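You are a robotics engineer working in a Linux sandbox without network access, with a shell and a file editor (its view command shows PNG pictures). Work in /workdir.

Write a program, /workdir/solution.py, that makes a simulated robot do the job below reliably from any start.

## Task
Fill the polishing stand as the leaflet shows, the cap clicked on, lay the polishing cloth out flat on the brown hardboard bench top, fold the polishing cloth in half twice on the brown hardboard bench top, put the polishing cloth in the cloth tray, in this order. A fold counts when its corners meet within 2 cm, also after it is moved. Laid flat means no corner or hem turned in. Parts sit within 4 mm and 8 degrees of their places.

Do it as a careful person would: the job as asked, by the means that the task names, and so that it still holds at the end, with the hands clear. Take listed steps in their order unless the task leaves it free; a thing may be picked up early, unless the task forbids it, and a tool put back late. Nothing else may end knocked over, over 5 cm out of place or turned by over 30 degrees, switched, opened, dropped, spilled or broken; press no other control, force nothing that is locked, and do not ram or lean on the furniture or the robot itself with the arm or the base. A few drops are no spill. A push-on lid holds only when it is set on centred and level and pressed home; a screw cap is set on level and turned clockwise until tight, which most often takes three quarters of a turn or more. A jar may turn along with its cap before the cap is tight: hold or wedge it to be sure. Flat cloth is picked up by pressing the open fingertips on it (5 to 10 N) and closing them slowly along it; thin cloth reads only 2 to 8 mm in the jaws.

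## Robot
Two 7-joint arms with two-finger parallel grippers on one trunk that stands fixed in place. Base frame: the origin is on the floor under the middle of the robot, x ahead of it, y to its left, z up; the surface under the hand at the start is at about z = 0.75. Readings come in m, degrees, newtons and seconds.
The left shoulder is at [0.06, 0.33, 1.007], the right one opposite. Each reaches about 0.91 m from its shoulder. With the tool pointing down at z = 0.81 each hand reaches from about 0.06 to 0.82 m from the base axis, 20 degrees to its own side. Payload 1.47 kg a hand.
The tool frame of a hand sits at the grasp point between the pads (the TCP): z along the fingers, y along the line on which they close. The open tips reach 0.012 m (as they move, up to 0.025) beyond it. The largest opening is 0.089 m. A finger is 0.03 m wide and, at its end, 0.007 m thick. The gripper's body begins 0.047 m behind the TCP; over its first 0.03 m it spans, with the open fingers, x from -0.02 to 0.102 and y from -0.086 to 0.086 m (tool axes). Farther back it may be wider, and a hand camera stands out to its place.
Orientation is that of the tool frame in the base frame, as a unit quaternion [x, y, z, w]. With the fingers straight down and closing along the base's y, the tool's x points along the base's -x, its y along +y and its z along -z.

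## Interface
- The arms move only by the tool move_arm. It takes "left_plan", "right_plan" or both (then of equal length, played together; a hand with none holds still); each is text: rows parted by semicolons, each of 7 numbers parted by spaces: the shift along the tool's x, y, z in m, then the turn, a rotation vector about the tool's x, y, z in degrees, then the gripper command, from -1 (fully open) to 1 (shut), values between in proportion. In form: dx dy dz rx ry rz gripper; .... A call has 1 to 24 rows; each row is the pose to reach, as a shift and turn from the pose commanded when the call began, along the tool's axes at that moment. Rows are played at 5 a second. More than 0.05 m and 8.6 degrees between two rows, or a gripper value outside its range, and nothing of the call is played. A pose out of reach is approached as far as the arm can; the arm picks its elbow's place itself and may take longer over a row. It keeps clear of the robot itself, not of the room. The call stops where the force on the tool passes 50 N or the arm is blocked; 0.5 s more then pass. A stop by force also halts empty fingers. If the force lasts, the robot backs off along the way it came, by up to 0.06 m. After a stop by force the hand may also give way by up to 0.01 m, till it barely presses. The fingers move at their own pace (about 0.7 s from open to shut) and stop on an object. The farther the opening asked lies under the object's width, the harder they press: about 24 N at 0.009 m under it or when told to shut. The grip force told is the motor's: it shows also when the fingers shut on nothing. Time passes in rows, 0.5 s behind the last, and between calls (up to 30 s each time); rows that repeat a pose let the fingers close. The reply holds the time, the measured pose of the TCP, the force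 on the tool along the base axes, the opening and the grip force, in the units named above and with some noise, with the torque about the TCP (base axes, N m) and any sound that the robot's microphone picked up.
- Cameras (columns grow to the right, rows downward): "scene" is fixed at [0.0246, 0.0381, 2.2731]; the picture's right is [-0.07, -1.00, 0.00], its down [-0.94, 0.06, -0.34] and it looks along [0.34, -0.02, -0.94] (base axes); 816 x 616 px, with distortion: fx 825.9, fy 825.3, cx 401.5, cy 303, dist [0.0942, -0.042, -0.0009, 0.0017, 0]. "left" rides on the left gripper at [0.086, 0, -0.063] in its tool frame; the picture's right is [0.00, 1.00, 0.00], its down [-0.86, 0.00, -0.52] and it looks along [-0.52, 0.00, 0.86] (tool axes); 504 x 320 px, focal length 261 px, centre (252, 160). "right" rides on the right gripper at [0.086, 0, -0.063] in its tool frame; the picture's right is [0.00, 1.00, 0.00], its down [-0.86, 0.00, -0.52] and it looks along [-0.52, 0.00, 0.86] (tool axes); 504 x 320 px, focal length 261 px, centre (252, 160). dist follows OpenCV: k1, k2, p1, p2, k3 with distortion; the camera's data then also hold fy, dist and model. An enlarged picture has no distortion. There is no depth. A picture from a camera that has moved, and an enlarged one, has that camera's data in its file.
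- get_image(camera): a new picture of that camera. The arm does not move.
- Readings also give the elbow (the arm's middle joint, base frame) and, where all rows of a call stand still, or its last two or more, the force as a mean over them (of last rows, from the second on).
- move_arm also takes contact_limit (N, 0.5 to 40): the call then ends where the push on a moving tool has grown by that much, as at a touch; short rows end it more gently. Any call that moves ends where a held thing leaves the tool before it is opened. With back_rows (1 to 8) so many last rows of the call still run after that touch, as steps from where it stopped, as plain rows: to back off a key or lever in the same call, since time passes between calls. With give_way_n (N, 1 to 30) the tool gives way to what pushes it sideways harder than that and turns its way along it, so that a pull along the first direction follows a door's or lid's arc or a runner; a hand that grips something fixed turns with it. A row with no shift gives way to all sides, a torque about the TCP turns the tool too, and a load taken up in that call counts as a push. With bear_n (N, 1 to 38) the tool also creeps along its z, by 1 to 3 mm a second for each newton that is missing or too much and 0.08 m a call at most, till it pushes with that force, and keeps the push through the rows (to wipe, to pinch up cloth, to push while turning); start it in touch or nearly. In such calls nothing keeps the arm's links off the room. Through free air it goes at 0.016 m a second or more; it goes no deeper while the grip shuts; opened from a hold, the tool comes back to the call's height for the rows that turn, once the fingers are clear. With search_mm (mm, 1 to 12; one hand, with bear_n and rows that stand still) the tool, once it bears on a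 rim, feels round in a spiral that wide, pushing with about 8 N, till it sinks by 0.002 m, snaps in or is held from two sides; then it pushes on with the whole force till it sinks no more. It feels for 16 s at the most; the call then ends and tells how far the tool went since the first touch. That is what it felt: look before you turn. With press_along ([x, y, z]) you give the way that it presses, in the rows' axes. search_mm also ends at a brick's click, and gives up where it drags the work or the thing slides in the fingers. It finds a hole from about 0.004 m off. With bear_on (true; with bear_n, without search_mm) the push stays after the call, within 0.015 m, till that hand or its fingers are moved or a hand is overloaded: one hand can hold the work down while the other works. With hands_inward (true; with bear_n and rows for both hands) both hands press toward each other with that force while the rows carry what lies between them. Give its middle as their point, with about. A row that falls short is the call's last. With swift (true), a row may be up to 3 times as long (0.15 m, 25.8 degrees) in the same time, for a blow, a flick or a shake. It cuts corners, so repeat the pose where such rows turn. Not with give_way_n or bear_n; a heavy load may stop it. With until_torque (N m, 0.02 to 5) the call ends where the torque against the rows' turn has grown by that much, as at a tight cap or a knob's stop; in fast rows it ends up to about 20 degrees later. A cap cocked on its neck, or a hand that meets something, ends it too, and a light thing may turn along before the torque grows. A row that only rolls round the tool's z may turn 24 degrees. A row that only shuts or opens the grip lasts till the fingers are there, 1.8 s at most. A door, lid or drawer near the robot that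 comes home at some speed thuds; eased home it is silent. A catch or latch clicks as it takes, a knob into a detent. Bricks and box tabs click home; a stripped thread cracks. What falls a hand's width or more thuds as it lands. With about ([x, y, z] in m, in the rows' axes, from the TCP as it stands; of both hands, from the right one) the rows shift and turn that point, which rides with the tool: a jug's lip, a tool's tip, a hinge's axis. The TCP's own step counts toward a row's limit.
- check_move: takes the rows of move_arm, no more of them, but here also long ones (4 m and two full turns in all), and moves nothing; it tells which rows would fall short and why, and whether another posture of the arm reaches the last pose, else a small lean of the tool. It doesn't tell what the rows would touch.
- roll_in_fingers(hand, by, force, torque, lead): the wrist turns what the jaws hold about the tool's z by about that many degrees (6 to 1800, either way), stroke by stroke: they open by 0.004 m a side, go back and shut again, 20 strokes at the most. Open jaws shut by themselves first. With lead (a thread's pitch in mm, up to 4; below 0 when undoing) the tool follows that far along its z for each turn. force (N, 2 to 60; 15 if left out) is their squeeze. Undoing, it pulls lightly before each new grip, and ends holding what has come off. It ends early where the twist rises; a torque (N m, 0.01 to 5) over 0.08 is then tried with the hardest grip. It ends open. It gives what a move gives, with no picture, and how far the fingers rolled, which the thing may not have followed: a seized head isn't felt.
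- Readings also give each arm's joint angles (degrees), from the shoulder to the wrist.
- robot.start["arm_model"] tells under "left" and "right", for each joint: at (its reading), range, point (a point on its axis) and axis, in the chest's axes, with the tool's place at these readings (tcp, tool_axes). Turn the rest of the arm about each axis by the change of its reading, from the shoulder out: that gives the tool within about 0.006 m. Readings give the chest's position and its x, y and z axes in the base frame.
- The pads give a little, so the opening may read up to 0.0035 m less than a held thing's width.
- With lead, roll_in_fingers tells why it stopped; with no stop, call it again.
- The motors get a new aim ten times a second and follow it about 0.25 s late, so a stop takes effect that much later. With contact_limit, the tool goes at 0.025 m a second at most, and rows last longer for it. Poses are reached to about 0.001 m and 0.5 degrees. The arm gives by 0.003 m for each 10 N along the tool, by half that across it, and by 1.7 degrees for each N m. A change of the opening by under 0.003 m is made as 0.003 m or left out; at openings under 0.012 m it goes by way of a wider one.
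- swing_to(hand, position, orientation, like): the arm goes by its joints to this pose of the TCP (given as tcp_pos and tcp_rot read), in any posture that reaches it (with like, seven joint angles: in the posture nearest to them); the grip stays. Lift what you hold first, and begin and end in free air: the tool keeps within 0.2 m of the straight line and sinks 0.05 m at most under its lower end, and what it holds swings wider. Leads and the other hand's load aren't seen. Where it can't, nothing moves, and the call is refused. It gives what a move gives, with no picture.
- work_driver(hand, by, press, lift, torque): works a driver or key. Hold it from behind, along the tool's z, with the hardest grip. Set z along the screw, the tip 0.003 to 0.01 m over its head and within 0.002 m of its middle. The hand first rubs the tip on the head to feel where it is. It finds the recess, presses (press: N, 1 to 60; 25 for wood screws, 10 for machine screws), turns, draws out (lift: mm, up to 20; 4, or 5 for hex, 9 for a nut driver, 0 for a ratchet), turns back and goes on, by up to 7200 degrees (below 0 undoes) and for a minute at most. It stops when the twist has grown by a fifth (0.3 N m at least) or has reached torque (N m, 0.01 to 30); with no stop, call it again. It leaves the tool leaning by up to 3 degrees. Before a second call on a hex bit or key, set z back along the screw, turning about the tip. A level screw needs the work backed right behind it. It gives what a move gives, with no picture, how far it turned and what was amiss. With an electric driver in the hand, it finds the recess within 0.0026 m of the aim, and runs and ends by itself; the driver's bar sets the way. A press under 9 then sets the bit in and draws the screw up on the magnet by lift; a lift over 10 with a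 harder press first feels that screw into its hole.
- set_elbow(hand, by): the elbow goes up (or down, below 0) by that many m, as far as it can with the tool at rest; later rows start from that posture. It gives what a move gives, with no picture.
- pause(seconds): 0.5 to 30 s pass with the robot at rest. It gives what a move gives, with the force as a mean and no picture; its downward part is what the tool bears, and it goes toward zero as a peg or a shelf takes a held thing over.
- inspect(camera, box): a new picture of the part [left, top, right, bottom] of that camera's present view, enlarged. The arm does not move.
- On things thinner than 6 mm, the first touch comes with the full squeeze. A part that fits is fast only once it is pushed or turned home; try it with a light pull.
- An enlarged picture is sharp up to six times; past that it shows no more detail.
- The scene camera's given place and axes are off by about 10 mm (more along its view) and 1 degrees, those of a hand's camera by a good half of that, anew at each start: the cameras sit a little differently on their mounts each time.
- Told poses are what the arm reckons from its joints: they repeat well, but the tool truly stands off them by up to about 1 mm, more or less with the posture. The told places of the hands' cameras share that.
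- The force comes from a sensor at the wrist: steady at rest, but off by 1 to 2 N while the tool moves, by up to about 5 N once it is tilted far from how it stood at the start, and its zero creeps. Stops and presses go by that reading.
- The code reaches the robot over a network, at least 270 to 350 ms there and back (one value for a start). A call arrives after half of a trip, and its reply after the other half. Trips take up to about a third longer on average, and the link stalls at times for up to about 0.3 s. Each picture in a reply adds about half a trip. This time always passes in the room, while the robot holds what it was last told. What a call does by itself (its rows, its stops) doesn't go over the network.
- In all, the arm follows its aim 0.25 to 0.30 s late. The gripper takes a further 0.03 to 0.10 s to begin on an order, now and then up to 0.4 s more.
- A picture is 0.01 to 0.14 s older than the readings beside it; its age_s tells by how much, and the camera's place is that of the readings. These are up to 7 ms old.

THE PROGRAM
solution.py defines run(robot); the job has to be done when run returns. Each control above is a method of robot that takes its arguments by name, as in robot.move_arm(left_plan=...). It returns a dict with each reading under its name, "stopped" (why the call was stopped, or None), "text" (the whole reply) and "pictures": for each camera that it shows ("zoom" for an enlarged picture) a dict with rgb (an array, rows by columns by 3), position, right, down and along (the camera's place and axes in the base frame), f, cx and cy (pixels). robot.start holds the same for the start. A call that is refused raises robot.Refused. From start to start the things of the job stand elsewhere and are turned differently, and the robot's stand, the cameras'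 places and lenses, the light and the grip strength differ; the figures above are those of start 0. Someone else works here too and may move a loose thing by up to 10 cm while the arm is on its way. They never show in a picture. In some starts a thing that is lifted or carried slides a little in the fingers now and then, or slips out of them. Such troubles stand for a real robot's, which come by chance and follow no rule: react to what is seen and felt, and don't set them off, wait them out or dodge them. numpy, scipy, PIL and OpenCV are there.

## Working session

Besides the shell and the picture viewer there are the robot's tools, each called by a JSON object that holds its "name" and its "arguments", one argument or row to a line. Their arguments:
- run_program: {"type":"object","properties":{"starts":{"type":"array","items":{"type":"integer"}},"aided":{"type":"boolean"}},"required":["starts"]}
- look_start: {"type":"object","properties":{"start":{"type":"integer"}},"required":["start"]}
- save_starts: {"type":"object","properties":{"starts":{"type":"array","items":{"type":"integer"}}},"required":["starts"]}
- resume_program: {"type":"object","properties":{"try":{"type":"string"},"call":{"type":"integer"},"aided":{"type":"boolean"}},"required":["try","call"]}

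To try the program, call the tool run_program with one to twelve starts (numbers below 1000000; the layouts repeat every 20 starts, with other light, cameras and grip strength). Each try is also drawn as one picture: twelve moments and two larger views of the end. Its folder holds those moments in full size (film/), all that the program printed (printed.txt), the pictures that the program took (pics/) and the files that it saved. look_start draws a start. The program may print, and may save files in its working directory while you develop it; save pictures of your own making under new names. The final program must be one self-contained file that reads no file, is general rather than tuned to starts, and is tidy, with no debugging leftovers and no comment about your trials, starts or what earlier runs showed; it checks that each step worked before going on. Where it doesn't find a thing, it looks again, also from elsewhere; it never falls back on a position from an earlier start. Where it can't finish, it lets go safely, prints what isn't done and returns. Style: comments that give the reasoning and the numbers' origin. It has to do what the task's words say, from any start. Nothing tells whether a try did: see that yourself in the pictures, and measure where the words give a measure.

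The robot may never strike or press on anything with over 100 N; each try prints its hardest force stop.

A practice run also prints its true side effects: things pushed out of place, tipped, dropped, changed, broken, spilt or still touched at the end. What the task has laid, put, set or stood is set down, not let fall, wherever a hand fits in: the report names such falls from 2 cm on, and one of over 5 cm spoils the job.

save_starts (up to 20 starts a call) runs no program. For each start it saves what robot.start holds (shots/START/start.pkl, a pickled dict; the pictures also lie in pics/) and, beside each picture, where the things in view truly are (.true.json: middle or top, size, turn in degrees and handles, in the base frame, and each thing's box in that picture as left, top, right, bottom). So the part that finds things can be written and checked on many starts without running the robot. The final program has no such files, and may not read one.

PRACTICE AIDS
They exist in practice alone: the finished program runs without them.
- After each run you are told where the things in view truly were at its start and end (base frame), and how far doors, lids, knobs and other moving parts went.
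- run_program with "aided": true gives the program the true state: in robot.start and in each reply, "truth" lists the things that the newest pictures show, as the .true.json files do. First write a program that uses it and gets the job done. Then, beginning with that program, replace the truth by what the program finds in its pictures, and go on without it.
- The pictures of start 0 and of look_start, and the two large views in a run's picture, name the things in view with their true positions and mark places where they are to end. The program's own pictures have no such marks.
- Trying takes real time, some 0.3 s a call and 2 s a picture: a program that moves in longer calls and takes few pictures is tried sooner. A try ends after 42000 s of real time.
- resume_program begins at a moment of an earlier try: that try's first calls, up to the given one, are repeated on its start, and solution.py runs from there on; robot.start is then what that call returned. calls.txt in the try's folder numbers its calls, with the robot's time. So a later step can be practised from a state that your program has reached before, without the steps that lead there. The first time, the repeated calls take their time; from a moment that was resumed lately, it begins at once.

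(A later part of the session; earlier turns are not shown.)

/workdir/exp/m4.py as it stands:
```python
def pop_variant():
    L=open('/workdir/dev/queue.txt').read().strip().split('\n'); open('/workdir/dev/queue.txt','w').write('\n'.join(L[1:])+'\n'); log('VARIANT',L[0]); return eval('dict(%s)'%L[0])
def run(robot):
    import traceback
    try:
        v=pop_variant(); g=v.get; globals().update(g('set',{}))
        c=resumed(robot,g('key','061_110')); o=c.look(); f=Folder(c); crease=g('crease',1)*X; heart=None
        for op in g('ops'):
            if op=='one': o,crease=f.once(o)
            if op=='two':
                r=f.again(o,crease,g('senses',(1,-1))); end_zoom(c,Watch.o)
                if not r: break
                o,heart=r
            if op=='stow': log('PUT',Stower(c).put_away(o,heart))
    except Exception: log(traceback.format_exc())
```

```bash
cd /workdir && cat src/50_outline.py src/72_flatten.py src/76_stow.py src/90_run.py
```

```text
# ----------------------------------------------------------------------------
# The cloth as the cameras see it
# ----------------------------------------------------------------------------

SIDE = 0.312            # of the square cloth's outline when it lies flat, m
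THICKNESS = 0.002


class Corner:
    """A pointed place of the outline.

    `before` and `after` are the directions of the two edges away from it, going
    anticlockwise; `flaw` tells how unlike a true corner of the cloth it is, and
    `way` how far round the outline it lies.
    """

    def __init__(self, xy, before, after, flaw, way):
        self.xy, self.before, self.after, self.flaw, self.way = xy, before, after, flaw, way
        self.inward = unit(before + after)


class Outline:
    """The cloth's footprint: what all views agree to be yellow at the bench's level."""

    def __init__(self, views, chart, z):
        self.chart, self.views = chart, views
        points = chart.points(z + THICKNESS)
        seen = sum(view.sample(view.clear, points) for view in views)
        other = sum(view.sample((1 - view.mask("yellow")) * view.clear, points) for view in views)
        yellow = ((seen > 0.9) & (other < 0.5 * np.maximum(1, seen - 1))).astype(np.uint8)
        yellow = cv2.morphologyEx(yellow, cv2.MORPH_CLOSE, np.ones((3, 3), np.uint8))
        contours, _ = cv2.findContours(yellow, cv2.RETR_EXTERNAL, cv2.CHAIN_APPROX_NONE)
        contour = max(contours, key=cv2.contourArea, default=np.zeros((1, 1, 2), np.int32))
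        self.area = cv2.contourArea(contour) * chart.cell ** 2
        self.share = self.area / SIDE ** 2
        self.mask = cv2.drawContours(np.zeros_like(yellow), [contour], -1, 1, -1)
        self.points = chart.place(contour[:, 0])
        if cv2.contourArea(self.points.astype(np.float32), True) < 0:
            self.points = self.points[::-1]
        self.length = cv2.arcLength(contour, True) * chart.cell
        self.middle = chart.low + np.array(ndimage.center_of_mass(self.mask)) * chart.cell
        self.whole = bool(np.all(seen[cv2.dilate(self.mask, np.ones((5, 5), np.uint8)) > 0] > 0.9))

    @cached_property
    def corners(self):
        """The places where two straight edges meet at about a right angle, anticlockwise."""
        way = np.r_[0, np.cumsum(np.linalg.norm(np.diff(self.points, axis=0), axis=1))]
        points = np.array([np.interp(np.arange(0, way[-1], 0.002), way, axis) for axis in self.points.T]).T
        found = []
        for k in range(len(points)):
            sides = [points[(k + sense * np.arange(3, 19)) % len(points)] for sense in (-1, 1)]
            lines = [np.linalg.svd(side - side.mean(axis=0))[2][0] for side in sides]
            before, after = [line * np.sign(line @ (side[-1] - side[0])) for line, side in zip(lines, sides)]
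            angle, xy, flaw = wrap(heading(before) - heading(after)), points[k], 99.0
            if 20 < angle < 140:
                s = np.linalg.solve(np.c_[before, -after], sides[1].mean(axis=0) - sides[0].mean(axis=0))[0]
                point = sides[0].mean(axis=0) + s * before
                bent = sum(np.std((side - point) @ left_of(line)) for side, line in zip(sides, lines))
                blunt = np.linalg.norm(point - xy)
                xy, flaw = point if blunt < 0.005 else xy, abs(angle - 88) / 25 + bent / 0.002 + blunt / 0.004
            found.append(Corner(xy, before, after, flaw, 0.002 * k))
        least = ndimage.minimum_filter1d([corner.flaw for corner in found], 21, mode="wrap")
        return [corner for corner, best in zip(found, least) if corner.flaw == best < 99]

    @cached_property
    def quad(self):
        """The four corners that span the largest area, anticlockwise."""
        hull = cv2.approxPolyDP(cv2.convexHull((1000 * self.points).astype(np.float32)), 1.5, True)[:, 0] / 1000
        fours = hull[list(itertools.combinations(range(len(hull)), 4))] if len(hull) > 3 else self.box[None]
        a, b = fours[:, 2] - fours[:, 0], fours[:, 3] - fours[:, 1]
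        areas = a[:, 0] * b[:, 1] - a[:, 1] * b[:, 0]
        best = np.abs(areas).argmax()
        quad = fours[best][::1 if areas[best] > 0 else -1].astype(float)
        # The picture blunts a corner; where its edges meet is truer.
        return np.array([next((corner.xy for corner in self.corners if np.linalg.norm(corner.xy - xy) < 0.006), xy)
                         for xy in quad])

    @property
    def sides(self):
        return np.linalg.norm(self.quad - np.roll(self.quad, -1, axis=0), axis=1)

    @property
    def diagonals(self):
        return np.linalg.norm(self.quad[:2] - self.quad[2:], axis=1)

    @property
    def waviness(self):
        """How far the outline strays from the straight lines between its four corners."""
        quad = (1000 * self.quad).astype(np.float32)
        return max(abs(cv2.pointPolygonTest(quad, (float(x), float(y)), True)) for x, y in 1000 * self.points[::3]) / 1000

    @cached_property
    def box(self):
        """The corners of the least rectangle round the outline."""
        return cv2.boxPoints(cv2.minAreaRect((1000 * self.points).astype(np.float32))).astype(float) / 1000

    def axes(self, near):
        """Middle of that rectangle, its axis nearest to a direction, and its size along and across that."""
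        u, v = sorted((self.box[1] - self.box[0], self.box[2] - self.box[1]), key=lambda e: -abs(unit(e) @ near))
        return self.box.mean(axis=0), unit(u) * np.sign(u @ near), np.linalg.norm(u), np.linalg.norm(v)

    def depth(self, xy):
        """How far inside the outline a place lies; below zero outside."""
        return cv2.pointPolygonTest((1000 * self.points).astype(np.float32), (1000.0 * xy[0], 1000.0 * xy[1]), True) / 1000

    def gap(self, apex):
        """How far the cloth stays from a corner of its box; 0 if it has a sharp corner there."""
        tip = max(self.points, key=lambda xy: xy @ (apex - self.box.mean(axis=0)))
        sharp = any(corner.flaw < 2.0 and np.linalg.norm(corner.xy - tip) < 0.007 for corner in self.corners)
        gap = -self.depth(apex)
        # The picture's blur and a slight curl blunt a corner by up to 8 mm.
        return 0.0 if sharp or gap < 0.008 else gap

    def is_flat(self, slack=0.012):
        """A corner turned in by as little as 15 mm bends the outline by 20; a pleat takes area and length.

        `slack` is how much a side may fall short. The weave may lie a little skew.
        """
        return (self.whole and self.share > 0.99 and self.waviness < 0.011
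                and SIDE - slack < self.sides.min() and self.sides.max() < SIDE + 0.014
                and np.abs(self.diagonals - math.sqrt(2) * SIDE).max() < 0.02)

    def is_folded(self, times):
        """Whether the outline is the half or the quarter of the square that folds with meeting corners give."""
        short, long = sorted(self.axes(X)[2:])
        return (self.whole and abs(self.share * 2 ** times - 1.03) < 0.09
                and short < 0.172 and long < (0.335 if times == 1 else 0.178))

    def extent(self, origin, toward, width, percentile=50):
        """How far the cloth reaches from a point on it, measured over some width."""
        ahead, aside = (self.points - origin) @ toward, (self.points - origin) @ left_of(toward)
        ahead = ahead[(ahead > 0) & (np.abs(aside) < width / 2)]
        return np.percentile(ahead, percentile) if len(ahead) else 0.0

    def hem_near(self, corner, along, inward, inset):
        """Where a finger that comes from outside meets the hem that runs `along` from a corner."""
        inside = corner + inset * along + 0.02 * inward
        return inside - inward * np.clip(self.extent(inside, -inward, 2 * FINGER_HALF, 90), 0.01, 0.03)

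    def differs(self, view, xy, z):
        """The shares of the cloth and of the bare bench round a place that a new view shows otherwise."""
        offsets = np.stack(np.mgrid[-0.06:0.061:0.003, -0.06:0.061:0.003], -1)
        points = np.dstack([xy + offsets, np.full(offsets.shape[:2], z + THICKNESS)])
        was, now = self.chart.lookup(self.mask, points[..., :2]) > 0.5, view.sample(view.mask("yellow"), points) > 0.5
        seen = view.sees(points)
        return (seen & was & ~now).sum() / max(seen.sum(), 1), (seen & ~was & now).sum() / max(seen.sum(), 1)
# ----------------------------------------------------------------------------
# Laying the cloth out flat
# ----------------------------------------------------------------------------

# Fingertips behind their last place and over the bench while they lay hanging cloth down. Its
# low hem touches first and is dragged for some centimetres, which draws the sheet straight.
LAY_OPEN = [(0.345, 0.27), (0.28, 0.235), (0.16, 0.14), (0.04, 0.045), (0.0, 0.01)]
# The same from before the bench: the low hem hangs over its edge, which strokes it straight.
LAY_OVER_EDGE = [(0.345, 0.23), (0.28, 0.19), (0.16, 0.12), (0.04, 0.04), (0.0, 0.01)]
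HANG = 0.31             # fingertips over the bench when the cloth hangs free from a hem
NEARLY_OPEN = 0.78      # from this share of its area on, what is amiss lies along the hems
SMALL_FLAP = 0.03       # the gap left by a turned corner that is too light to drop open when it hangs
ON_CLOTH = 0.02         # so much further in, both fingers stand on the cloth and take only its top layer


class Spreader:
    """Opens the cloth by hanging it from two corners and laying it down; then brushes and pulls out what is left."""

    def __init__(self, place):
        self.place, self.hands, self.rig, self.z = place, place.hands, place.rig, place.z
        self.spoiled = []                  # corners that have been tried in vain

    def flatten(self):
        """Work on the cloth until it lies flat; returns its outline."""
        idle, best, brushed, pulls = 0, 0.0, [], 0
        for step in range(60):
            outline = self.place.look()
            # After much work, a lack of length that is too slight for a turned hem will do.
            if outline.is_flat(0.008 if step < 15 and pulls < 2 else 0.012):
                return outline
            if self.place.beyond_tray(outline.points).min() < -0.02:
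                self.gather(outline)
                continue
            if outline.share > 0.93:
                flaps = [(apex, outline.gap(apex)) for apex in outline.box if outline.gap(apex)]
                fresh = [(apex, gap) for apex, gap in flaps if all(np.linalg.norm(apex - xy) > 0.1 for xy in brushed)]
                log("  gaps", [round(1000 * gap) for _, gap in flaps], len(fresh))  #D
                if fresh and max(gap for _, gap in flaps) < SMALL_FLAP:
                    brushed += [apex for apex, _ in fresh]
                    if any([self.brush(outline, *flap) for flap in fresh]):
                        continue
                if not flaps and outline.share > 0.96 and pulls < 2 and self.pull(outline):
                    pulls += 1
                    continue
            # What has been tried stays in doubt until the cloth lies more open than before.
            if outline.share > min(best + 0.05, NEARLY_OPEN):
                idle, best, self.spoiled = 0, outline.share, self.spoiled[-2:] if outline.share < NEARLY_OPEN else []
            idle, brushed, pulls = idle + 1, [], 0
            if idle > 7:
                self.gather(outline)
                idle, best = 0, 0.0
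            elif not self.spread(outline, idle > 1):
                self.place.swivel(outline, wrap(-heading(outline.axes(X)[1]), 90) if idle == 1 else 45, self.place.site)
        raise Trouble("the cloth does not lie flat")

    # Lifting

    def doubt(self, corner):
        return corner.flaw + 3.0 * sum(np.linalg.norm(corner.xy - xy) < 0.05 for xy in self.spoiled)

    def pairs(self, outline):
        """Pairs of corners, anticlockwise, the likeliest ends of one hem first."""
        pairs = []
        for a, b in itertools.permutations(outline.corners, 2):
            chord, way = b.xy - a.xy, (b.way - a.way) % outline.length
            if 0.1 < np.linalg.norm(chord) < SIDE + 0.013 and way < 0.42:
                between = [c.flaw for c in outline.corners if 0.03 < (c.way - a.way) % outline.length < way - 0.03]
                cost = (self.doubt(a) + self.doubt(b) + 1.5 * (2 - (a.after - b.before) @ unit(chord))
                        + 2 * max(0.0, 2.5 - min(between, default=9)) + 20 * max(0.0, way - SIDE - 0.02)
                        + 20 * max(0.0, 0.2 - way))
                pairs.append((cost, a, b))
        return sorted(pairs, key=lambda pair: pair[0])

    def spread_plans(self, outline, stuck):
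        """Ways to take two corners, with their costs; the cloth is then laid down toward `sense` times x.

        That always turns it over, as a ridge opens well only when it is pushed over from behind.
        A corner that looks true is taken from its edge, unless that has led nowhere.
        """
        for (cost, a, b), sense in itertools.product(self.pairs(outline)[:8], (1, -1)):
            ends = [(a, a.after, left_of(a.after)), (b, b.before, -left_of(b.before))][::sense]
            hems = [outline.hem_near(corner.xy, along, inward, HEM_INSET) + inward * ON_CLOTH
                    * (stuck or corner.flaw > (3.0 if outline.share > NEARLY_OPEN else 1.6)) for corner, along, inward in ends]
            inwards, angle = [inward for *_, inward in ends], Stance.on(*hems).angle
            if abs(angle) < 110:
                # Turning far in the air tangles a heap.
                cost += (1.2 - outline.share) * abs(angle) / 35
                for effort, grip in self.hands.hem_grips(hems, inwards, 1, 3):
                    yield cost + effort, grip, inwards, sense

    def lays(self, grip, sense):
        """The stances that lift the cloth and those that lay it down, the better way first."""
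        place = self.place
        last = Stance(place.site + sense * (SIDE / 2 - RIDGE) * X, 0.0, 0.0, SIDE / 2 - HEM_INSET,
                      90 * np.sign(grip.yaws - grip.angle))
        ways = [(last.middle[0] - place.edge + 0.02, LAY_OVER_EDGE)] if sense > 0 else []
        for start, way in ways + [(place.run_up(last, sense * X, LAY_OPEN[0][0]), LAY_OPEN)]:
            lay = [last.but(middle=last.middle - sense * (min(far, start) if k else start) * X, height=height)
                   for k, (far, height) in enumerate(way)]
            hang = lay[0].but(height=HANG, half=grip.half)
            yield [grip.toward(hang, share).but(height=min(HANG, 0.08 + 0.4 * share)) for share in np.arange(1, 7) / 6], lay

    def spread(self, outline, stuck):
        """Lift the cloth by two corners and lay it down by dragging; False if no two can be taken."""
        hands, arms = self.hands, self.rig.arms
        plans = sorted(self.spread_plans(outline, stuck), key=lambda plan: plan[0])[:120]
        plan = next(((grip, inwards, sense, lift, lay) for _, grip, inwards, sense in plans if hands.can_take(grip, HEM_OPENING)
                     for lift, lay in self.lays(grip, sense) if hands.allows(lift + lay)), None)
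        if not plan:
            log("  no way to spread")  #D
            return False
        grip, inwards, sense, lift, lay = plan
        log("  spread sense %d angle %.0f stuck %d edge %d" % (sense, grip.angle, stuck, lay[0].height < 0.25), grip.yaws, grip.pitches, *grip.spots, "deep", [round(1000 * outline.depth(xy)) for xy in grip.spots])  #D
        spots = self.place.poise(outline, grip, HEM_OPENING)
        failed = hands.take(spots, dict(zip(arms, inwards)), (0.0, 0.015)) if spots else arms
        if not failed:
            hands.shift({arm: [(0.03 * UP, None), (0.07 * UP, None)] for arm in arms})
            failed = [arm for arm in arms if arm.width < ONE_LAYER]
            if failed:
                hands.shift({arm: [(-0.05 * UP, None)] for arm in arms})
        if failed:
            log("   failed", *[arm.name for arm in failed])  #D
            self.spoiled += [spots[arm] for arm in failed if spots]
            hands.withdraw(arms, 0.045)
            return True
        stop = hands.glide(lift)
        half = hands.stretch(2 * lay[0].half + 0.003) if hands.hold() else lay[0].half
        stop = hands.glide([stance.but(half=half) for stance in lay])
        log("   laid", stop, *[arm.width for arm in arms])  #D
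        self.spoiled += [arm.tip[:2] + sense * 0.02 * X for arm in arms]
        hands.leave(arms, sense * X, 1)
        return True

    def gather(self, outline):
        """Lift the cloth by one corner and trail it over the bench, which shakes out folds and bares others."""
        hands, place = self.hands, self.place
        options = []
        for corner, arm, side, deeper in itertools.product(outline.corners, self.rig.arms, (90, -90, 45, -45), (0, 0.03)):
            xy, yaw = corner.xy + (0.047 + deeper) * corner.inward, heading(corner.inward) + side
            yaw = arm.azimuth(xy) + wrap(yaw - arm.azimuth(xy))
            options.append((self.doubt(corner) + (abs(side) < 90) + 75 * deeper + abs(yaw - arm.azimuth(xy)) / 300
                            + 2 * np.linalg.norm(xy - arm.shoulder), arm, xy, yaw))
        options += [(99, arm, outline.middle, yaw) for arm in self.rig.arms for yaw in (0, 45, -45, 90, -90)]
        for _, arm, xy, yaw in sorted(options, key=lambda option: option[0]):
            pitch = next(hands.pitches_for(arm, xy, yaw, 0.065), None)
            if pitch is not None:
                break
        else:
            raise Trouble("the cloth is out of reach")
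        log("  gather", arm.name, xy, yaw, pitch)  #D
        self.rig.park(self.rig.other(arm))
        self.rig.travel({arm: (*arm.leaning(at(xy, self.z + POISED), tool(yaw, pitch), 0.065), 0.065)},
                        self.z + CROSSING + 0.02)
        self.spoiled.append(xy)
        if place.in_place(outline, {arm: xy}):
            hands.pinch({arm: xy}, {arm: np.zeros(2)})
        if arm.grip == 0 and arm.width > ONE_LAYER:
            site, end = place.site, place.site - 0.13 * X
            way = [(xy, 0.1), ((xy + site) / 2, 0.3), (site + 0.1 * X, 0.44), (site + 0.12 * X, 0.33),
                   (site, 0.15), (end + 0.02 * X, 0.04), (end, 0.02)]
            self.rig.follow({arm: [(*arm.leaning(at(spot, self.z + height), tool(yaw * max(0, 1 - k / 2))), None)
                                   for k, (spot, height) in enumerate(way)]}, 0.03, onward=True)
            self.spoiled = [end]
        hands.withdraw([arm], 0.05)

    # Tidying

    def brush(self, outline, apex, gap):
        """Stroke outward over a blunt corner, just clear of one layer: that opens a flap which lies on top."""
        hands, out = self.hands, unit(apex - outline.box.mean(axis=0))
        # The flap's tip lies twice the gap from where it belongs.
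        ends = [apex - (2 * gap + 0.02) * out, apex + 0.005 * out]
        options = [(np.linalg.norm(apex - arm.shoulder) + abs(twist) / 500, arm, arm.azimuth(apex) + twist)
                   for arm in self.rig.arms for side in (90, -90) for twist in [wrap(heading(out) + side - arm.azimuth(apex))]]
        for _, arm, yaw in sorted(options, key=lambda option: option[0]):
            pitches = set.intersection(*[set(hands.pitches_for(arm, xy, yaw, 0.0)) for xy in ends])
            if pitches:
                break
        else:
            return False
        R = tool(yaw, min(pitches, key=abs))
        start, end = [at(xy - tip_reach(0.0) * R[:2, 2], self.z + THICKNESS + 0.0015 - lowest(finger_boxes(0.0), np.zeros(3), R))
                      for xy in ends]
        log("  brush", arm.name, apex, yaw, min(pitches, key=abs))  #D
        self.rig.park(self.rig.other(arm))
        self.rig.travel({arm: (start + 0.03 * UP, R, 0.0)}, self.z + CROSSING + 0.02)
        self.rig.follow({arm: [(start, None, None), (end, None, None)]}, 0.008, onward=True)
        hands.withdraw([arm])
        return True

    def pull(self, outline):
        """Press down the two corners that lie most too near each other, and slide them to where a flat square has them."""
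        hands, quad, middle = self.hands, outline.quad, outline.quad.mean(axis=0)
        spin = heading(sum(spun(corner - middle, -90 * k) for k, corner in enumerate(quad)))
        goals = np.array([middle + (SIDE / math.sqrt(2) + 0.004) * direction(spin + 90 * k) for k in range(4)])
        # A short side means a pleat, while a short diagonal may be a mere skew; it counts half.
        lack = {(k - 1, k): SIDE - outline.sides[k - 1] for k in range(4)}
        lack.update({(k, k + 2): (math.sqrt(2) * SIDE - outline.diagonals[k]) / 2 for k in range(2)})
        ends = sorted(max(lack, key=lack.get), key=lambda k: -quad[k][1])
        start = Stance.on(*[quad[k] + 0.03 * unit(middle - quad[k]) for k in ends])
        end = Stance.on(*[goals[k] + 0.03 * unit(middle - quad[k]) for k in ends])
        if self.place.bench.margin(start.spots + end.spots) < 0.02:
            return False
        for yaws in itertools.product((0, 45, -45, 90, -90), repeat=2):
            if hands.allows([end.but(yaws=yaws)]) and hands.can_take(start.but(yaws=yaws)):
                break
        else:
            return False
        log("  pull", *[(1000 * (goals[k] - quad[k])).round() for k in ends])  #D
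        spots = self.place.poise(outline, start.but(yaws=yaws), 0.0)
        if spots and hands.land(spots, SLIDE):
            hands.slide([end.but(yaws=yaws)], 0.006)
        hands.withdraw(self.rig.arms)
        return True
# ----------------------------------------------------------------------------
# Putting the cloth in the tray
# ----------------------------------------------------------------------------

TENT_INSET = 0.025      # so far from its tip a corner just fits between the open fingers
TENT_PRESS = 4.0        # N, to keep the fingertips on the bench so that the bottom layer cannot slip under them
HALF_DIAGONAL = 0.113   # of the folded cloth
TOW_HEIGHT = 0.075      # the cloth then slopes down from the fingers over the tray's wall


class Stower:
    """Tows the folded cloth into the tray by its heart, the corner where the two creases meet.

    The fingers stand on either side of that corner and squeeze it up into a small tent. That
    takes all layers and draws each alike; a grip on one side would shift them on each other.
    """

    def __init__(self, place):
        self.place, self.hands, self.rig, self.z = place, place.hands, place.rig, place.z
        self.arm = place.right

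    def put_away(self, outline, heart):
        """Put the cloth, whose heart points about to `heart`, in the tray; False if it does not lie folded in there."""
        place = self.place
        place.look_at_tray()
        for _ in range(4):
            if place.beyond_tray(outline.middle) > 0.04:
                toward = unit(place.tray.T[:2, 3] - place.site)
                outline, side = place.align(outline, spun(heart, 45), spun(toward, 45), place.site)
                heart = spun(side, -45)
                if not outline.is_folded(2):
                    return False
            heart = self.stow(outline, heart)
            outline = place.look_at_tray()
            if outline.whole and place.beyond_tray(outline.points).max() < 0.006:
                return outline.is_folded(2)
            if not outline.whole or place.beyond_tray(outline.middle) > 0.04:
                outline = place.look()
        return False

    def trail(self, start, out):
        """Places, headings and heights for fingertips that tow the cloth in along a diagonal of the tray."""
        tray = self.place.tray.T
        centre, middle = tray[:2, 3], start - (HALF_DIAGONAL - TENT_INSET) * out
        axis = max((direction(heading(tray[:, 0]) + 45 + 90 * k) for k in range(4)),
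                   key=lambda axis: axis @ (centre - middle + 0.05 * out))
        goal = centre + (HALF_DIAGONAL - TENT_INSET) * axis
        far = np.linalg.norm(goal - start)
        # A trailer lags behind a turn, so the way overdoes it.
        gate = goal - min(0.55 * far, 0.2) * spun(axis, 0.5 * wrap(heading(axis) - heading(out)))
        share = np.linspace(0, 1, 200)[:, None]
        handles = [start, start + 0.15 * far * out, gate, gate, goal]
        path = sum(math.comb(4, k) * share ** k * (1 - share) ** (4 - k) * handle for k, handle in enumerate(handles))
        # The cloth follows like a trailer, and the hand turns with it.
        axle, way = start - 0.11 * out, []
        for xy in path:
            axle = xy + 0.11 * unit(axle - xy)
            way.append((xy, heading(xy - axle), min(TOW_HEIGHT, TRAY_FLOOR + 0.003 + min(
                1.2 * np.linalg.norm(xy - start), 0.6 * np.linalg.norm(goal - xy)))))
        return way[7::8]

    def pose(self, xy, R, height, opening):
        """The pose that has the lowest edge of the fingertips at a height over a place."""
        p, R = self.arm.leaning(at(xy, self.z + height), R, opening)
        return at(p, self.z + height - lowest(finger_boxes(opening), at(p, 0), R)), R

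    def stow(self, outline, heart):
        """One attempt; returns the way that the heart points after it."""
        rig, arm, hands = self.rig, self.arm, self.hands
        out = spun(outline.axes(spun(heart, 45))[1], -45)
        start = max(outline.box, key=lambda xy: xy @ out) - TENT_INSET * out
        way = self.trail(start, out)
        spin = min((0, 180), key=lambda spin: max(abs(wrap(yaw + spin - arm.azimuth(xy))) for xy, yaw, _ in way))
        yaw = arm.azimuth(start) + wrap(heading(out) + spin - arm.azimuth(start))
        pitch = next(hands.pitches_for(arm, start, yaw, OPEN), None)
        log("  stow spin", spin, "pitch", pitch, "turn %.0f" % wrap(way[-1][1] - heading(out)))  #D
        if pitch is None:
            return out
        rig.park(self.place.left)
        rig.travel({arm: (*self.pose(start, tool(yaw, pitch), POISED, OPEN), OPEN)}, self.z + CROSSING, ROW_STEP)
        if self.place.in_place(outline, {arm: start}) and hands.land({arm: start}, TENT_PRESS):
            rig.follow({arm: [(None, None, opening) for opening in [*np.linspace(OPEN, 0, 12)[1:], 0, 0]]},
                       onward=True, bear_n=TENT_PRESS)
            log("   tent w %.1f" % (1000 * arm.width))  #D
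            for first in range(0, len(way), 5):
                part = way[first:first + 5]
                # Should the tray have been moved, the last part of the way may come down on its wall.
                care = {"contact_limit": 6} if part[-1] is way[-1] else {}
                if arm.width < ONE_LAYER or rig.follow(
                        {arm: [(*self.pose(xy, tool(yaw + spin), height, 0.0), 0.0) for xy, yaw, height in part]},
                        0.012, onward=True, **care):
                    log("   tow ends", first, "w %.1f" % (1000 * arm.width))  #D
                    break
                out = direction(part[2][1])
        # The tent must have room to sink, or it would cling to the fingers.
        opening = next((wide for wide in (0.06, 0.05, 0.04, 0.03) if hands.room(arm.p, arm.R, wide) > 0.004), 0.02)
        hands.withdraw([arm], opening)
        return out
# ----------------------------------------------------------------------------
# The job
# ----------------------------------------------------------------------------

STEPS = ["filling the stand", "laying the cloth flat", "folding it twice", "putting it in the tray"]


class Job:
    """The steps in their order; `done` counts those that have been seen to have worked."""

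    def __init__(self, robot):
        self.rig, self.bench = Rig(robot), Bench()
        self.done = 0

    def fill_stand(self):
        """Returns the kit with all parts in the stand."""
        rig = self.rig
        rig.swing(rig.right, at(rig.right.shoulder + [0.29, -0.02], 1.1), tool(0))
        kit = Kit(rig, self.bench)
        kit.begin()
        Filler(kit).fill()
        self.done = 1
        return kit

    def do_cloth(self, kit):
        """Lay out, fold and put away; a fold that is or comes undone is begun again from the flat cloth."""
        place = Workplace(self.rig, self.bench, kit.stand, kit.rigid())
        place.begin()
        spreader, folder, stower = Spreader(place), Folder(place), Stower(place)
        for _ in range(5):
            self.done = 1
            outline = spreader.flatten()
            self.done = 2
            folded = folder.once(outline)
            folded = folded and folder.again(*folded)
            if folded:
                self.done = 3
                if stower.put_away(*folded):
                    self.done = 4
                    return
        raise Trouble("the cloth does not stay folded")

    def clear_hands(self):
        """Set down whatever a hand still holds, and take both up out of the way."""
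        rig = self.rig
        for arm in rig.arms:
            if arm.grip < 0.002 < arm.width:
                rig.go(arm, at(arm.p, self.bench.z), step=0.005, contact_limit=3)
                rig.set_grip(arm, min(arm.width + 0.02, OPEN), 2)
            rig.go(arm, arm.drawn_in(at(arm.p, max(arm.p[2], self.bench.z + 0.2)), arm.R), step=0.02)
        for arm in rig.arms:
            rig.park(arm)


def run(robot):
    job = Job(robot)
    try:
        job.do_cloth(job.fill_stand())
    except (Trouble, robot.Refused) as trouble:
        print("Stopped because %s. Not done: %s." % (trouble, ", ".join(STEPS[job.done:])))
    job.clear_hands()
```

```bash
cd /workdir && cat src/10_motion.py; cat exp/m5.py | head -40; cat exp/w2.py
```

```text
import copy
import itertools
import math
import re
from functools import cached_property

import cv2
import numpy as np
from scipy import ndimage, optimize, spatial
from scipy.spatial.transform import Rotation

# ----------------------------------------------------------------------------
# Motion
# ----------------------------------------------------------------------------

OPEN = 0.089            # largest opening of a gripper, m
FINGER_HALF = 0.015     # half a finger's width
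ROW_STEP = 0.048        # just under the 0.05 m that a row may travel
ROW_TURN = 8.3          # just under the 8.6 degrees that a row may turn
MAX_ROWS = 24
CAMERA_LEAN = 31.1      # a hand camera looks this many degrees off the fingers
STRAIGHT = 40           # with the elbow bent by fewer degrees the arm is as good as straight
SHORT = "an arm fell short"
X, Y = np.eye(2)
UP = np.array([0.0, 0.0, 1.0])


class Trouble(Exception):
    """A step did not work; the message says which."""


def tip_reach(opening):
    """How far the fingertips stand beyond the TCP.

    The fingers ride on 0.055 m links, which gives the 0.012 m (open) to
    0.025 m that the robot's description states.
    """
    return math.sqrt(0.055 ** 2 - (opening / 2 - 0.009) ** 2) - 0.030


def finger_boxes(opening):
    """The fingers as boxes (low, high) in the tool frame, measured from a side view.

    A finger is 0.007 m thick over its last 0.011 m and 0.012 m up to 0.04 m
    from its tip; above that its links flare outward.
    """
    tip, half, boxes = tip_reach(opening), opening / 2, []
    for low, high, inner, outer in ((0.0, 0.011, 0.0, 0.007), (0.011, 0.040, 0.0, 0.012),
                                    (0.040, 0.047, -0.004, 0.021), (0.047, 0.054, -0.008, 0.033),
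                                    (0.054, 0.075, -0.008, 0.048)):
        for side in (-1, 1):
            y = sorted((side * (half + inner), side * (half + outer)))
            boxes.append(([-0.016, y[0], tip - high], [0.016, y[1], tip - low]))
    return boxes


def hand_boxes(opening):
    """Fingers with their links, palm, camera and wrist as boxes, from the description and side views."""
    links = min(opening / 2 + 0.048, 0.086)
    return finger_boxes(opening) + [([-0.022, -links, -0.11], [0.022, links, -0.05]),
                                    ([-0.02, -0.05, -0.077], [0.05, 0.05, -0.047]),
                                    ([0.05, -0.045, -0.115], [0.105, 0.045, -0.047]),
                                    ([-0.05, -0.055, -0.25], [0.055, 0.055, -0.077])]


def clearance(boxes, p, R, points):
    """The least distance from boxes that ride with the tool to points in the room."""
    local = (points - p) @ R
    local = local[np.abs(local[:, :2]).max(axis=1) < 0.14]
    if not len(local):
        return 0.03
    return min(np.linalg.norm(np.maximum(np.maximum(low - local, local - high), 0), axis=1).min()
               for low, high in boxes)


def lowest(boxes, p, R):
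    """The height of the lowest corner of boxes that ride with the tool."""
    return p[2] + min(np.minimum(R[2] * low, R[2] * high).sum() for low, high in boxes)


def box_corners(low, high):
    return np.array(list(itertools.product(*zip(low, high))), float)


def wrap(angle, period=360.0):
    """The equivalent of an angle in degrees that lies nearest to zero."""
    return (angle + period / 2) % period - period / 2


def heading(v):
    return math.degrees(math.atan2(v[1], v[0]))


def direction(angle):
    return np.array([math.cos(math.radians(angle)), math.sin(math.radians(angle))])


def left_of(v):
    return np.array([-v[1], v[0]])


def spun(v, angle):
    return v[0] * direction(angle) + v[1] * direction(angle + 90)


def at(xy, z):
    return np.array([xy[0], xy[1], z], float)


def unit(v):
    return np.asarray(v, float) / max(np.linalg.norm(v), 1e-12)


def turn(axis, degrees):
    return Rotation.from_rotvec(unit(axis) * math.radians(degrees)).as_matrix()


def tool(yaw, pitch=0.0, roll=0.0):
    """Tool axes with the fingers down and the camera on the side `yaw`.

    A positive pitch swings the fingertips toward the camera's side, so that
    the camera looks straight down at CAMERA_LEAN; roll swings them along y.
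    """
    c, s = direction(yaw)
    down = np.array([[c, s, 0.0], [s, -c, 0.0], [0.0, 0.0, -1.0]])
    return down @ turn([0, 1, 0], pitch) @ turn([1, 0, 0], roll)


def frame(p, R=None):
    T = np.eye(4)
    T[:3, 3] = p
    if R is not None:
        T[:3, :3] = R
    return T


def split(T):
    return T[:3, 3], T[:3, :3]


def moved(T, points):
    return np.asarray(points, float) @ T[:3, :3].T + T[:3, 3]


def rotvec(matrix):
    return np.degrees(Rotation.from_matrix(matrix).as_rotvec())


class Arm:
    """What is known of one arm: its last readings and its kinematics."""

    def __init__(self, name, model, chest):
        self.name = name
        self.model = model
        self.chest = chest
        self.shoulder = (chest + model["point"][0])[:2]
        self.limits = np.array(model["range"])
        self.grip = OPEN                   # the opening last asked for
        self.mount = np.zeros(6)           # correction of the camera's told pose
        self.bench = None                  # the bench's colour in this camera

    def read(self, reply):
        key = self.name + "_"
        if key + "tcp_pos" not in reply:
            return
        self.p = np.array(reply[key + "tcp_pos"], float)
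        self.R = Rotation.from_quat(reply[key + "tcp_rot"]).as_matrix()
        self.force = np.array(reply[key + "wrist_force"], float)
        self.torque = np.array(reply[key + "wrist_torque"], float)
        self.width = float(reply[key + "width"])
        self.joints = np.array(reply[key + "joint angles"], float)

    @property
    def pose(self):
        return frame(self.p, self.R)

    @property
    def tip(self):
        return self.p + tip_reach(self.width) * self.R[:, 2]

    def azimuth(self, xy):
        return heading(np.asarray(xy)[:2] - self.shoulder)

    def twist(self, p, R):
        """How far the camera's side is turned from the outward direction; the last joint ends near 180."""
        return wrap(heading(R[:, 0]) - self.azimuth(p))

    def reaches(self, p, R):
        return abs(self.twist(p, R)) < 150 and self.posture(p, R) is not None

    def drawn_in(self, p, R):
        """A place on the way, drawn toward the shoulder if need be: high up the arm reaches less far."""
        out = at(p[:2] - self.shoulder, 0)
        while np.linalg.norm(out) > 0.5 and not self.bends(at(self.shoulder, p[2]) + out, R):
            out -= 0.01 * unit(out)
        return at(self.shoulder, p[2]) + out if np.linalg.norm(out) > 0.5 else p

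    def bends(self, p, R):
        """Whether a pose is reached with some bend left in the elbow."""
        q = self.posture(p, R)
        return q is not None and q[3] > STRAIGHT

    def leaning(self, tip, R, opening=0.0, most=60):
        """The pose that brings the fingertips to `tip`, leaning from R no more than reach calls for."""
        axis = at(direction(self.azimuth(tip) - 90), 0)
        sense = 1 if np.linalg.norm(tip[:2] - self.shoulder) > 0.4 else -1
        for lean in range(0, most + 1, 3):
            axes = turn(axis, sense * lean) @ R
            p = tip - tip_reach(opening) * axes[:, 2]
            if self.bends(p, axes):
                break
        return p, axes

    def spheres(self, p, R, opening):
        """Middles and radii of spheres that cover the arm and hand at a pose; None if it is out of reach."""
        q = self.posture(p, R)
        if q is None:
            return None
        _, _, points, axes = self.forward(q)
        shoulder, elbow, wrist = points[1], points[3], points[4]
        forearm = wrist + axes[4] * ((elbow - wrist) @ axes[4])
        hand = moved(frame(p, R), [[0, 0, -0.25], [0, 0, -0.07], [0.05, 0, -0.09], [0.086, 0, -0.07],
                                   [0, opening / 2 + 0.02, -0.045], [0, -opening / 2 - 0.02, -0.045],
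                                   [0, opening / 2, 0], [0, -opening / 2, 0]])
        links = ((shoulder, elbow, 0.07), (forearm, wrist, 0.055), (wrist, hand[0], 0.055), (hand[0], hand[1], 0.047),
                 (hand[2], hand[3], 0.033), (hand[4], hand[5], 0.028), (hand[6], hand[7], 0.019))
        return np.concatenate([np.c_[np.linspace(a, b, 8), np.full(8, radius)] for a, b, radius in links])

    def passes(self, p, R, points):
        """Whether a pose is in reach with the arm's links clear of some points."""
        if not self.reaches(p, R):
            return False
        links = self.spheres(p, R, OPEN)[:24]
        return (spatial.distance.cdist(links[:, :3], points[::7]) - links[:, 3:]).min(initial=1.0) > 0.015

    def route(self, p, R, spacing=0.09, least=1):
        """Poses on the way to a goal that neither wind up the wrist nor graze the shoulder."""
        twists = self.twist(self.p, self.R), self.twist(p, R)
        leans = [turn(UP, -heading(axes[:, 0])) @ axes for axes in (self.R, R)]
        lean = Rotation.from_matrix(leans[0].T @ leans[1]).as_rotvec()
        # Six degrees of turn count like 0.01 m of way.
        turning = abs(twists[1] - twists[0]) + np.degrees(np.linalg.norm(lean))
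        count = max(least, math.ceil(max(np.linalg.norm(p - self.p), turning / 600) / spacing))
        nearest = min(0.24, *(np.linalg.norm(end[:2] - self.shoulder) for end in (self.p, p)))
        poses = []
        for s in np.arange(1, count + 1) / count:
            place = self.p + s * (p - self.p)
            out = place[:2] - self.shoulder
            place[:2] = self.shoulder + unit(out) * max(np.linalg.norm(out), nearest)
            yaw = self.azimuth(place) + twists[0] + s * (twists[1] - twists[0])
            poses.append((place, turn(UP, yaw) @ leans[0] @ Rotation.from_rotvec(s * lean).as_matrix()))
        return poses

    def forward(self, joints):
        """Tool place and axes, and each joint's point and axis, at these angles."""
        R, t, points, axes = np.eye(3), np.zeros(3), [], []
        for q, q0, point, axis in zip(joints, self.model["at"], self.model["point"], self.model["axis"]):
            points.append(R @ point + t + self.chest)
            axes.append(R @ unit(axis))
            step = turn(axis, q - q0)
            t = t + R @ (point - step @ point)
            R = R @ step
        return (R @ self.model["tcp"] + t + self.chest, R @ np.array(self.model["tool_axes"]).T,
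                np.array(points), np.array(axes))

    def posture(self, p, R):
        """Joint angles for a pose with the elbow above the arm's plane, or None."""
        sense = np.sign(self.model["axis"][0][2])
        azimuth = self.azimuth(p)
        q = np.array([sense * azimuth, 5.0, 0.0, 100.0, 0.0, 75.0,
                      sense * wrap(azimuth - heading(R[:, 0] + 1e-3 * R[:, 2]))])
        free = [0, 1, 3, 4, 5, 6]
        for _ in range(60):
            place, axes_now, points, axes = self.forward(q)
            error = np.r_[p - place, 0.3 * np.radians(rotvec(R @ axes_now.T))]
            if np.linalg.norm(error) < 1e-3:
                inside = np.all((q > self.limits[:, 0] + 3) & (q < self.limits[:, 1] - 3))
                return q if inside else None
            J = np.vstack([np.cross(axes, place - points).T, 0.3 * axes.T])[:, free]
            step = np.degrees(np.linalg.solve(J.T @ J + 1e-4 * np.eye(6), J.T @ error))
            q[free] += step / max(1.0, np.abs(step).max() / 20)
        return None


class Rig:
    """The robot, with moves given as poses in the base frame."""

    def __init__(self, robot):
        self.robot = robot
        start = robot.start
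        chest = np.array(start["chest position"], float)
        self.left = Arm("left", start["arm_model"]["left"], chest)
        self.right = Arm("right", start["arm_model"]["right"], chest)
        self.arms = (self.left, self.right)
        self.snapped = False               # whether something has been heard to snap home
        self.note(start)

    def note(self, reply):
        self.reply = reply
        self.snapped |= "snap" in str(reply.get("heard"))
        for arm in self.arms:
            arm.read(reply)
        return reply

    def other(self, arm):
        return self.right if arm is self.left else self.left

    def play(self, plans, **options):
        """Play {arm: [(place, axes, opening), ...]} row by row.

        Returns why it stopped, if it did, and the number of rows behind it.
        """
        count = len(next(iter(plans.values())))
        for first in range(0, count, MAX_ROWS):
            texts, done = {}, min(first + MAX_ROWS, count)
            for arm, rows in plans.items():
                texts[arm.name + "_plan"] = "; ".join(
                    " ".join("%.5f" % x for x in (*arm.R.T @ (p - arm.p), *rotvec(arm.R.T @ R), 1 - 2 * opening / OPEN))
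                    for p, R, opening in rows[first:done])
            try:
                stop = self.note(self.robot.move_arm(**texts, **options))["stopped"]
            except self.robot.Refused:
                return SHORT, first
            # A hand that bears on something finds its own height.
            astray = max(np.linalg.norm((rows[done - 1][0] - arm.p)[:2 if "bear_n" in options else 3])
                         for arm, rows in plans.items())
            if not stop and astray > 0.012:
                log("   SHORT %.3f" % astray, [l for l in self.reply["text"].split("\n") if "row" in l])  #D
                stop = SHORT
            row = re.search(r"row (\d+)", self.reply["text"]) if stop else None
            done = min(first + int(row.group(1)), done) if row else done
            for arm, rows in plans.items():
                arm.grip = rows[done - 1][2]
            if stop:
                return stop, done
        return None, count

    def rows(self, paths, step):
        """Cut {arm: [(place, axes, opening), ...]} into rows, the arms in step; None keeps what went before."""
        last = {arm: (arm.p, arm.R, arm.grip) for arm in paths}
        plans = {arm: [] for arm in paths}
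        for k in range(max(len(path) for path in paths.values())):
            goal, rows = {}, 1
            for arm, path in paths.items():
                point = path[k] if k < len(path) else (None, None, None)
                goal[arm] = [old if new is None else new for old, new in zip(last[arm], point)]
                rows = max(rows, math.ceil(np.linalg.norm(goal[arm][0] - last[arm][0]) / min(step, ROW_STEP) - 1e-6),
                           math.ceil(np.linalg.norm(rotvec(last[arm][1].T @ goal[arm][1])) / (ROW_TURN - 1)))
            for arm in paths:
                (p0, R0, w0), (p1, R1, w1) = last[arm], goal[arm]
                swing = Rotation.from_matrix(R0.T @ R1).as_rotvec()
                for s in np.arange(1, rows + 1) / rows:
                    plans[arm].append((p0 + s * (p1 - p0), R0 @ Rotation.from_rotvec(s * swing).as_matrix(),
                                       w0 + s * (w1 - w0)))
                last[arm] = goal[arm]
        return plans

    def follow(self, paths, step=0.04, onward=False, **options):
        """Move along paths; returns why that ended early, if it did.

        `step` is the length of a row, so five times it is the speed. An arm that
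        has fallen behind is sent on from where it is. Cloth that settles in the
        fingers stops the robot as if it had lost its load; `onward` goes on after that too.
        """
        for _ in range(5):
            plans = self.rows(paths, step)
            stop, done = self.play(plans, **options)
            if not (stop == SHORT or onward and "left the tool" in (stop or "")):
                break
            paths = {arm: rows[min(done, len(rows) - 1):] for arm, rows in plans.items()}
        return stop

    def stay(self, arms, rows, **options):
        return self.follow({arm: [(None, None, None)] * rows for arm in arms}, **options)

    def go(self, arm, p=None, R=None, width=None, step=0.04, **options):
        return self.follow({arm: [(p, R, width)]}, step, **options)

    def travel(self, goals, height=0.0, step=0.04):
        """Rise to `height` if lower, cross over and come down to {arm: (place, axes, opening)}.

        Returns what went amiss, if anything.
        """
        count = max(len(arm.route(p, R)) for arm, (p, R, _) in goals.items())
        paths = {}
        for arm, (p, R, width) in goals.items():
            top = max(height, min(arm.p[2], p[2]))
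            paths[arm] = [(arm.drawn_in(at(place, max(place[2], top)), axes), axes, width if k else None)
                          for k, (place, axes) in enumerate([(arm.p, arm.R)] + arm.route(p, R, least=count))]
            paths[arm].append((p, None, None))
        stop = self.follow(paths, step)
        # Where an arm lags or has been loaded, a second, short move takes up the rest.
        if not stop and any(np.linalg.norm(arm.p - goal[0]) > 0.002 for arm, goal in goals.items()):
            stop = self.follow({arm: [goal] for arm, goal in goals.items()}, step)
        return stop

    def set_grip(self, arm, width, rows=1, **options):
        widths = np.linspace(arm.grip, width, rows + 1)[1:]
        return self.follow({arm: [(None, None, w) for w in widths]}, **options)

    def swing(self, arm, p, R):
        """Go by the joints into the plain elbow-up posture; False if the robot refuses."""
        like = arm.posture(p, R)
        if like is None:
            return False
        try:
            self.note(self.robot.swing_to(hand=arm.name, position=[float(x) for x in p],
                                          orientation=[float(x) for x in Rotation.from_matrix(R).as_quat()],
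                                          like=[float(x) for x in like]))
        except self.robot.Refused:
            return False
        return True

    def unwind(self, arm):
        """Rows let the elbow wander; once it is far round, swing back to the plain posture up high."""
        if abs(arm.joints[2]) > 75 or abs(arm.joints[4]) > 120:
            xy = arm.shoulder + [0.36, 0.0]
            self.travel({arm: (at(xy, 1.08), arm.R, None)}, 1.08)
            self.swing(arm, at(xy, 1.09), tool(0))

    def park(self, arm):
        """Hold a hand high up before its shoulder, out of the other's way."""
        p = at(arm.shoulder * [1, 1.35] + [0.32, 0.0], 1.08)
        if self.travel({arm: (p, tool(0), OPEN)}, p[2], ROW_STEP):
            self.swing(arm, p, tool(0))

    def views_from(self, arm, poses, height):
        views = []
        for p, R in poses:
            self.travel({arm: (p, R, OPEN)}, height, ROW_STEP)
            views.append(self.look(arm))
        return views

    def pause(self, seconds=0.5):
        self.note(self.robot.pause(seconds=seconds))

    def look(self, arm):
        picture = self.robot.get_image(camera=arm.name)["pictures"][arm.name]
        view = View(picture, arm.mount, arm.width, arm.bench)
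        if arm.bench is None:
            arm.bench = view.bench
        return view
def lever_now(rig,arm,zero,ahead):
    T=np.array(rig.reply[arm.name+'_wrist_torque'])-zero[1]; F=arm.force-zero[0]
    # torque about the fingertips' middle
    T=T-np.cross(arm.tip-arm.p,F)
    return 1000*np.cross(UP,T)[:2]@ahead/max(F[2],1), F[2]
def rollscan(c,o,g):
    hands,rig=c.hands,c.rig
    for k,(name,sense,aside,opening,beyond,press,rolls) in enumerate(g('scan')):
        arm=getattr(rig,name); rig.park(rig.other(arm))
        m,crease,_,_=o.axes(X); ahead=sense*left_of(crease); m=m-aside/1000*crease; opening/=1000
        start=m-ahead*o.extent(m,-ahead,0.03,90); xy=start+ahead*(opening/2-beyond/1000); yaw=heading(crease)
        s=np.sign(ahead@direction(yaw+90)); R=tool(yaw,0,s*rolls[0])
        rig.travel({arm:(at(xy,c.z+0.03)-tip_reach(opening)*R[:,2],R,opening)},c.z+0.14,ROW_STEP)
        Z=[]
        for _ in range(3):
            rig.pause(); Z.append([arm.force,np.array(rig.reply[arm.name+'_wrist_torque'])])
        Z=np.array(Z); log('  SCAN zero',Z[:,1].round(3).tolist()); zero=Z.mean(0)
        hands.land({arm:xy},press); out=[]
        for r in rolls:
            R=tool(yaw,0,s*r); rig.follow({arm:[(at(xy,arm.tip[2])-tip_reach(opening)*R[:,2],R,None)]+[(None,None,None)]*4},bear_n=press)
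            L,F=lever_now(rig,arm,zero,ahead); slope=np.degrees(arm.R[2,1]*np.sign(arm.R[:2,1]@ahead))
            out.append('%.1f(%.1f): L%.0f F%.1f h%.1f'%(r,slope,L,F,1000*(arm.tip[2]-c.z)))
        log('  SCAN',name,sense,aside,opening,beyond,press); [log('    SCAN',x) for x in out]
        hands.withdraw([arm])
    return o
OPS={'rollscan':rollscan}
def run(robot):
    import traceback
    try:
        v=pop_variant(); g=v.get; globals().update(g('set',{}))
        c=resumed(robot,g('key','061_110')); o=c.look()
        for op in g('ops'): o=OPS[op](c,o,g)
    except Exception: log(traceback.format_exc())
def pscan(c,o,g):
    hands,rig=c.hands,c.rig; f=Folder(c)
    for k,(name,sense,aside,yaw0,sets) in enumerate(g('scan')):
        globals().update(sets); arm=getattr(rig,name); rig.park(rig.other(arm)); C0=Watch.C.copy()
        m,crease,_,_=o.axes(X); ahead=sense*left_of(crease); m=m-aside/1000*crease
        start=m-ahead*o.extent(m,-ahead,0.03,90); xy=start+ahead*(PAIR_OPENING/2-BEYOND_HEM); yaw=heading(crease)+yaw0
        R=tool(yaw,0,f.step_roll(PAIR_OPENING)*np.sign(ahead@direction(yaw+90)))
class Late(Exception): pass
class Limit: minutes=55
_play=Rig.play
def timed_play(s,*a,**k):
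    if time.time()-T0>60*Limit.minutes and not Limit.busy: raise Late()
    return _play(s,*a,**k)
Limit.busy=False
Rig.play=timed_play
def true_parts(tag):
    seen={}
    for q in REC[-10:]:
        for t in q['truth']:
            if any(w in t['name'] for w in('bar','wheel','alloy','cap')): seen[t['name'],tuple(t['centre'])]=t
    log('  TRUTH',tag,[(t['name'][-5:],t['centre'],t.get('tilt')) for t in seen.values() if t.get('tilt',0)>3 or t['foot_top_z'][0]<0.756])
def sabotage(kind,share):
    low=Filler.low_way; left=[1]
    def low_way(s,thing,hold,p,R):
        keep=Filler.skirting
        if left and kind in thing.shape.name: Filler.skirting=lambda s,w,p:w
        rows=low(s,thing,hold,p,R); Filler.skirting=keep
        if left and kind in thing.shape.name:
            left.pop(); k=max(2,int(share*len(rows))); log('  SABOTAGE',thing.shape.name,k,len(rows),rows[k-1][0])
            rows=rows[:k]+[(a,b,thing.shape.width+0.012) for a,b,_ in rows[k:k+3]]
        return rows
    Filler.low_way=low_way
def busy(cls,name):
    f=getattr(cls,name)
    def g(s,*a,**k):
        Limit.busy=True
        try: return f(s,*a,**k)
        finally: Limit.busy=False
    setattr(cls,name,g)
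for _c,_n in((Spreader,'spread'),(Spreader,'gather'),(Workplace,'swivel'),(Folder,'drape'),(Folder,'carry'),(Stower,'stow')): busy(_c,_n)
def hems(c,o,tag):
    """enlarged views of the folded cloth from both cameras, with the truth"""
    rig=c.rig; out=[]
    for a in rig.arms:
        v=o.views[rig.arms.index(a)]; uv=v.project([at(p,c.z) for p in o.box]); lo,hi=uv.min(0)-8,uv.max(0)+8
        pic=rig.robot.inspect(camera=a.name,box=[int(max(0,lo[0])),int(max(0,lo[1])),int(min(503,hi[0])),int(min(319,hi[1]))])['pictures']['zoom']
        out.append(dict(pic=pic,mount=a.mount,bench=a.bench))
    dump('hem_%02d_%s'%(Watch.n,tag),dict(views=out,z=c.z,C=Watch.C,box=o.box,points=o.points))
_watch=watch
def watch(s,o):
    tag=Watch.tag; _watch(s,o)
    if Watch.C is not None and tag in('fold','swivel','stow'):
        D=np.sort(spatial.distance.pdist(Watch.C))*1000
        log('  GAPS',tag,'half',o.is_folded(1),'quarter',o.is_folded(2),D.round())
        if tag!='stow' and o.share<0.62: hems(s,o,tag)
    return o
def run(robot):
    import traceback
    n=start_no(robot); job=Job(record(robot)); rig=job.rig; kits=[]
    _b=Kit.begin
    def begin(s): kits.append(s); _b(s)
    Kit.begin=begin
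    _s=Kit.survey
    def survey(s,turned):
        log('SURVEY t=%.0f'%rig.reply['clock']); _s(s,turned); true_parts('survey'); dump('rec',REC)
    Kit.survey=survey
    if n in SAB: sabotage(*SAB[n])
    try:
        try:
            job.fill_stand(); log('FILLED t=%.0f r=%.0f'%(rig.reply['clock'],(time.time()-T0)/60))
        except Exception:
            log(traceback.format_exc()); Limit.minutes=70
            rig.set_grip(rig.left,min(OPEN,rig.left.width+0.02)); rig.go(rig.left,at(rig.left.p,0.95),step=0.02); clear_parts(rig,kits[0])
        dump('rec',REC); Limit.minutes=LIMIT
        job.do_cloth(kits[0]); log('DONE')
    except Exception:
        log(traceback.format_exc())
    Limit.minutes=999; job.clear_hands()
    log('end',job.done,rig.reply['clock'],'cpu %.0f real %.0f'%(time.process_time(),(time.time()-T0)/60)); dump('rec',REC)
LIMIT=75
SAB={}
```

```bash
cd /workdir && python3 dev/build.py exp/lib3.py exp/lib4.py exp/lib5.py exp/m4.py exp/m5.py exp/m6.py && cat > dev/queue.txt <<'E'
ops=['x'],stages=(10,50,0),past=6
ops=['x'],stages=(10,50,0),past=6,aside=25
ops=['x'],stages=(25,50,0),past=6,aside=12
ops=['x'],stages=(10,50,0),past=6,sense=1,aside=12
ops=['x'],stages=(4,50,0),past=6,aside=12,lever=-8
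E
cat dev/g.sh; ls runs | tail -13
```

```text
for r in "$@"; do cut -c1-260 /workdir/runs/${r}_*/log.txt | grep -E "VARIANT|   G|pinch |carry |   T [lm]|Trace|Error|beyond|line|SHORT|PUT|no way|SCAN|STOP" | grep -v -E "G heap|^LOOK" | sed -E 's/ t=[0-9]+ n=[0-9]+//; s/whole.*//; s/, /,/g; s/VARIANT //'; done
081_start110
082_start110
083_start110
084_start110
085_start110
086_start110
087_start110
088_start110
089_start110
090_start110
091_start110
092_start110
093_start110
```

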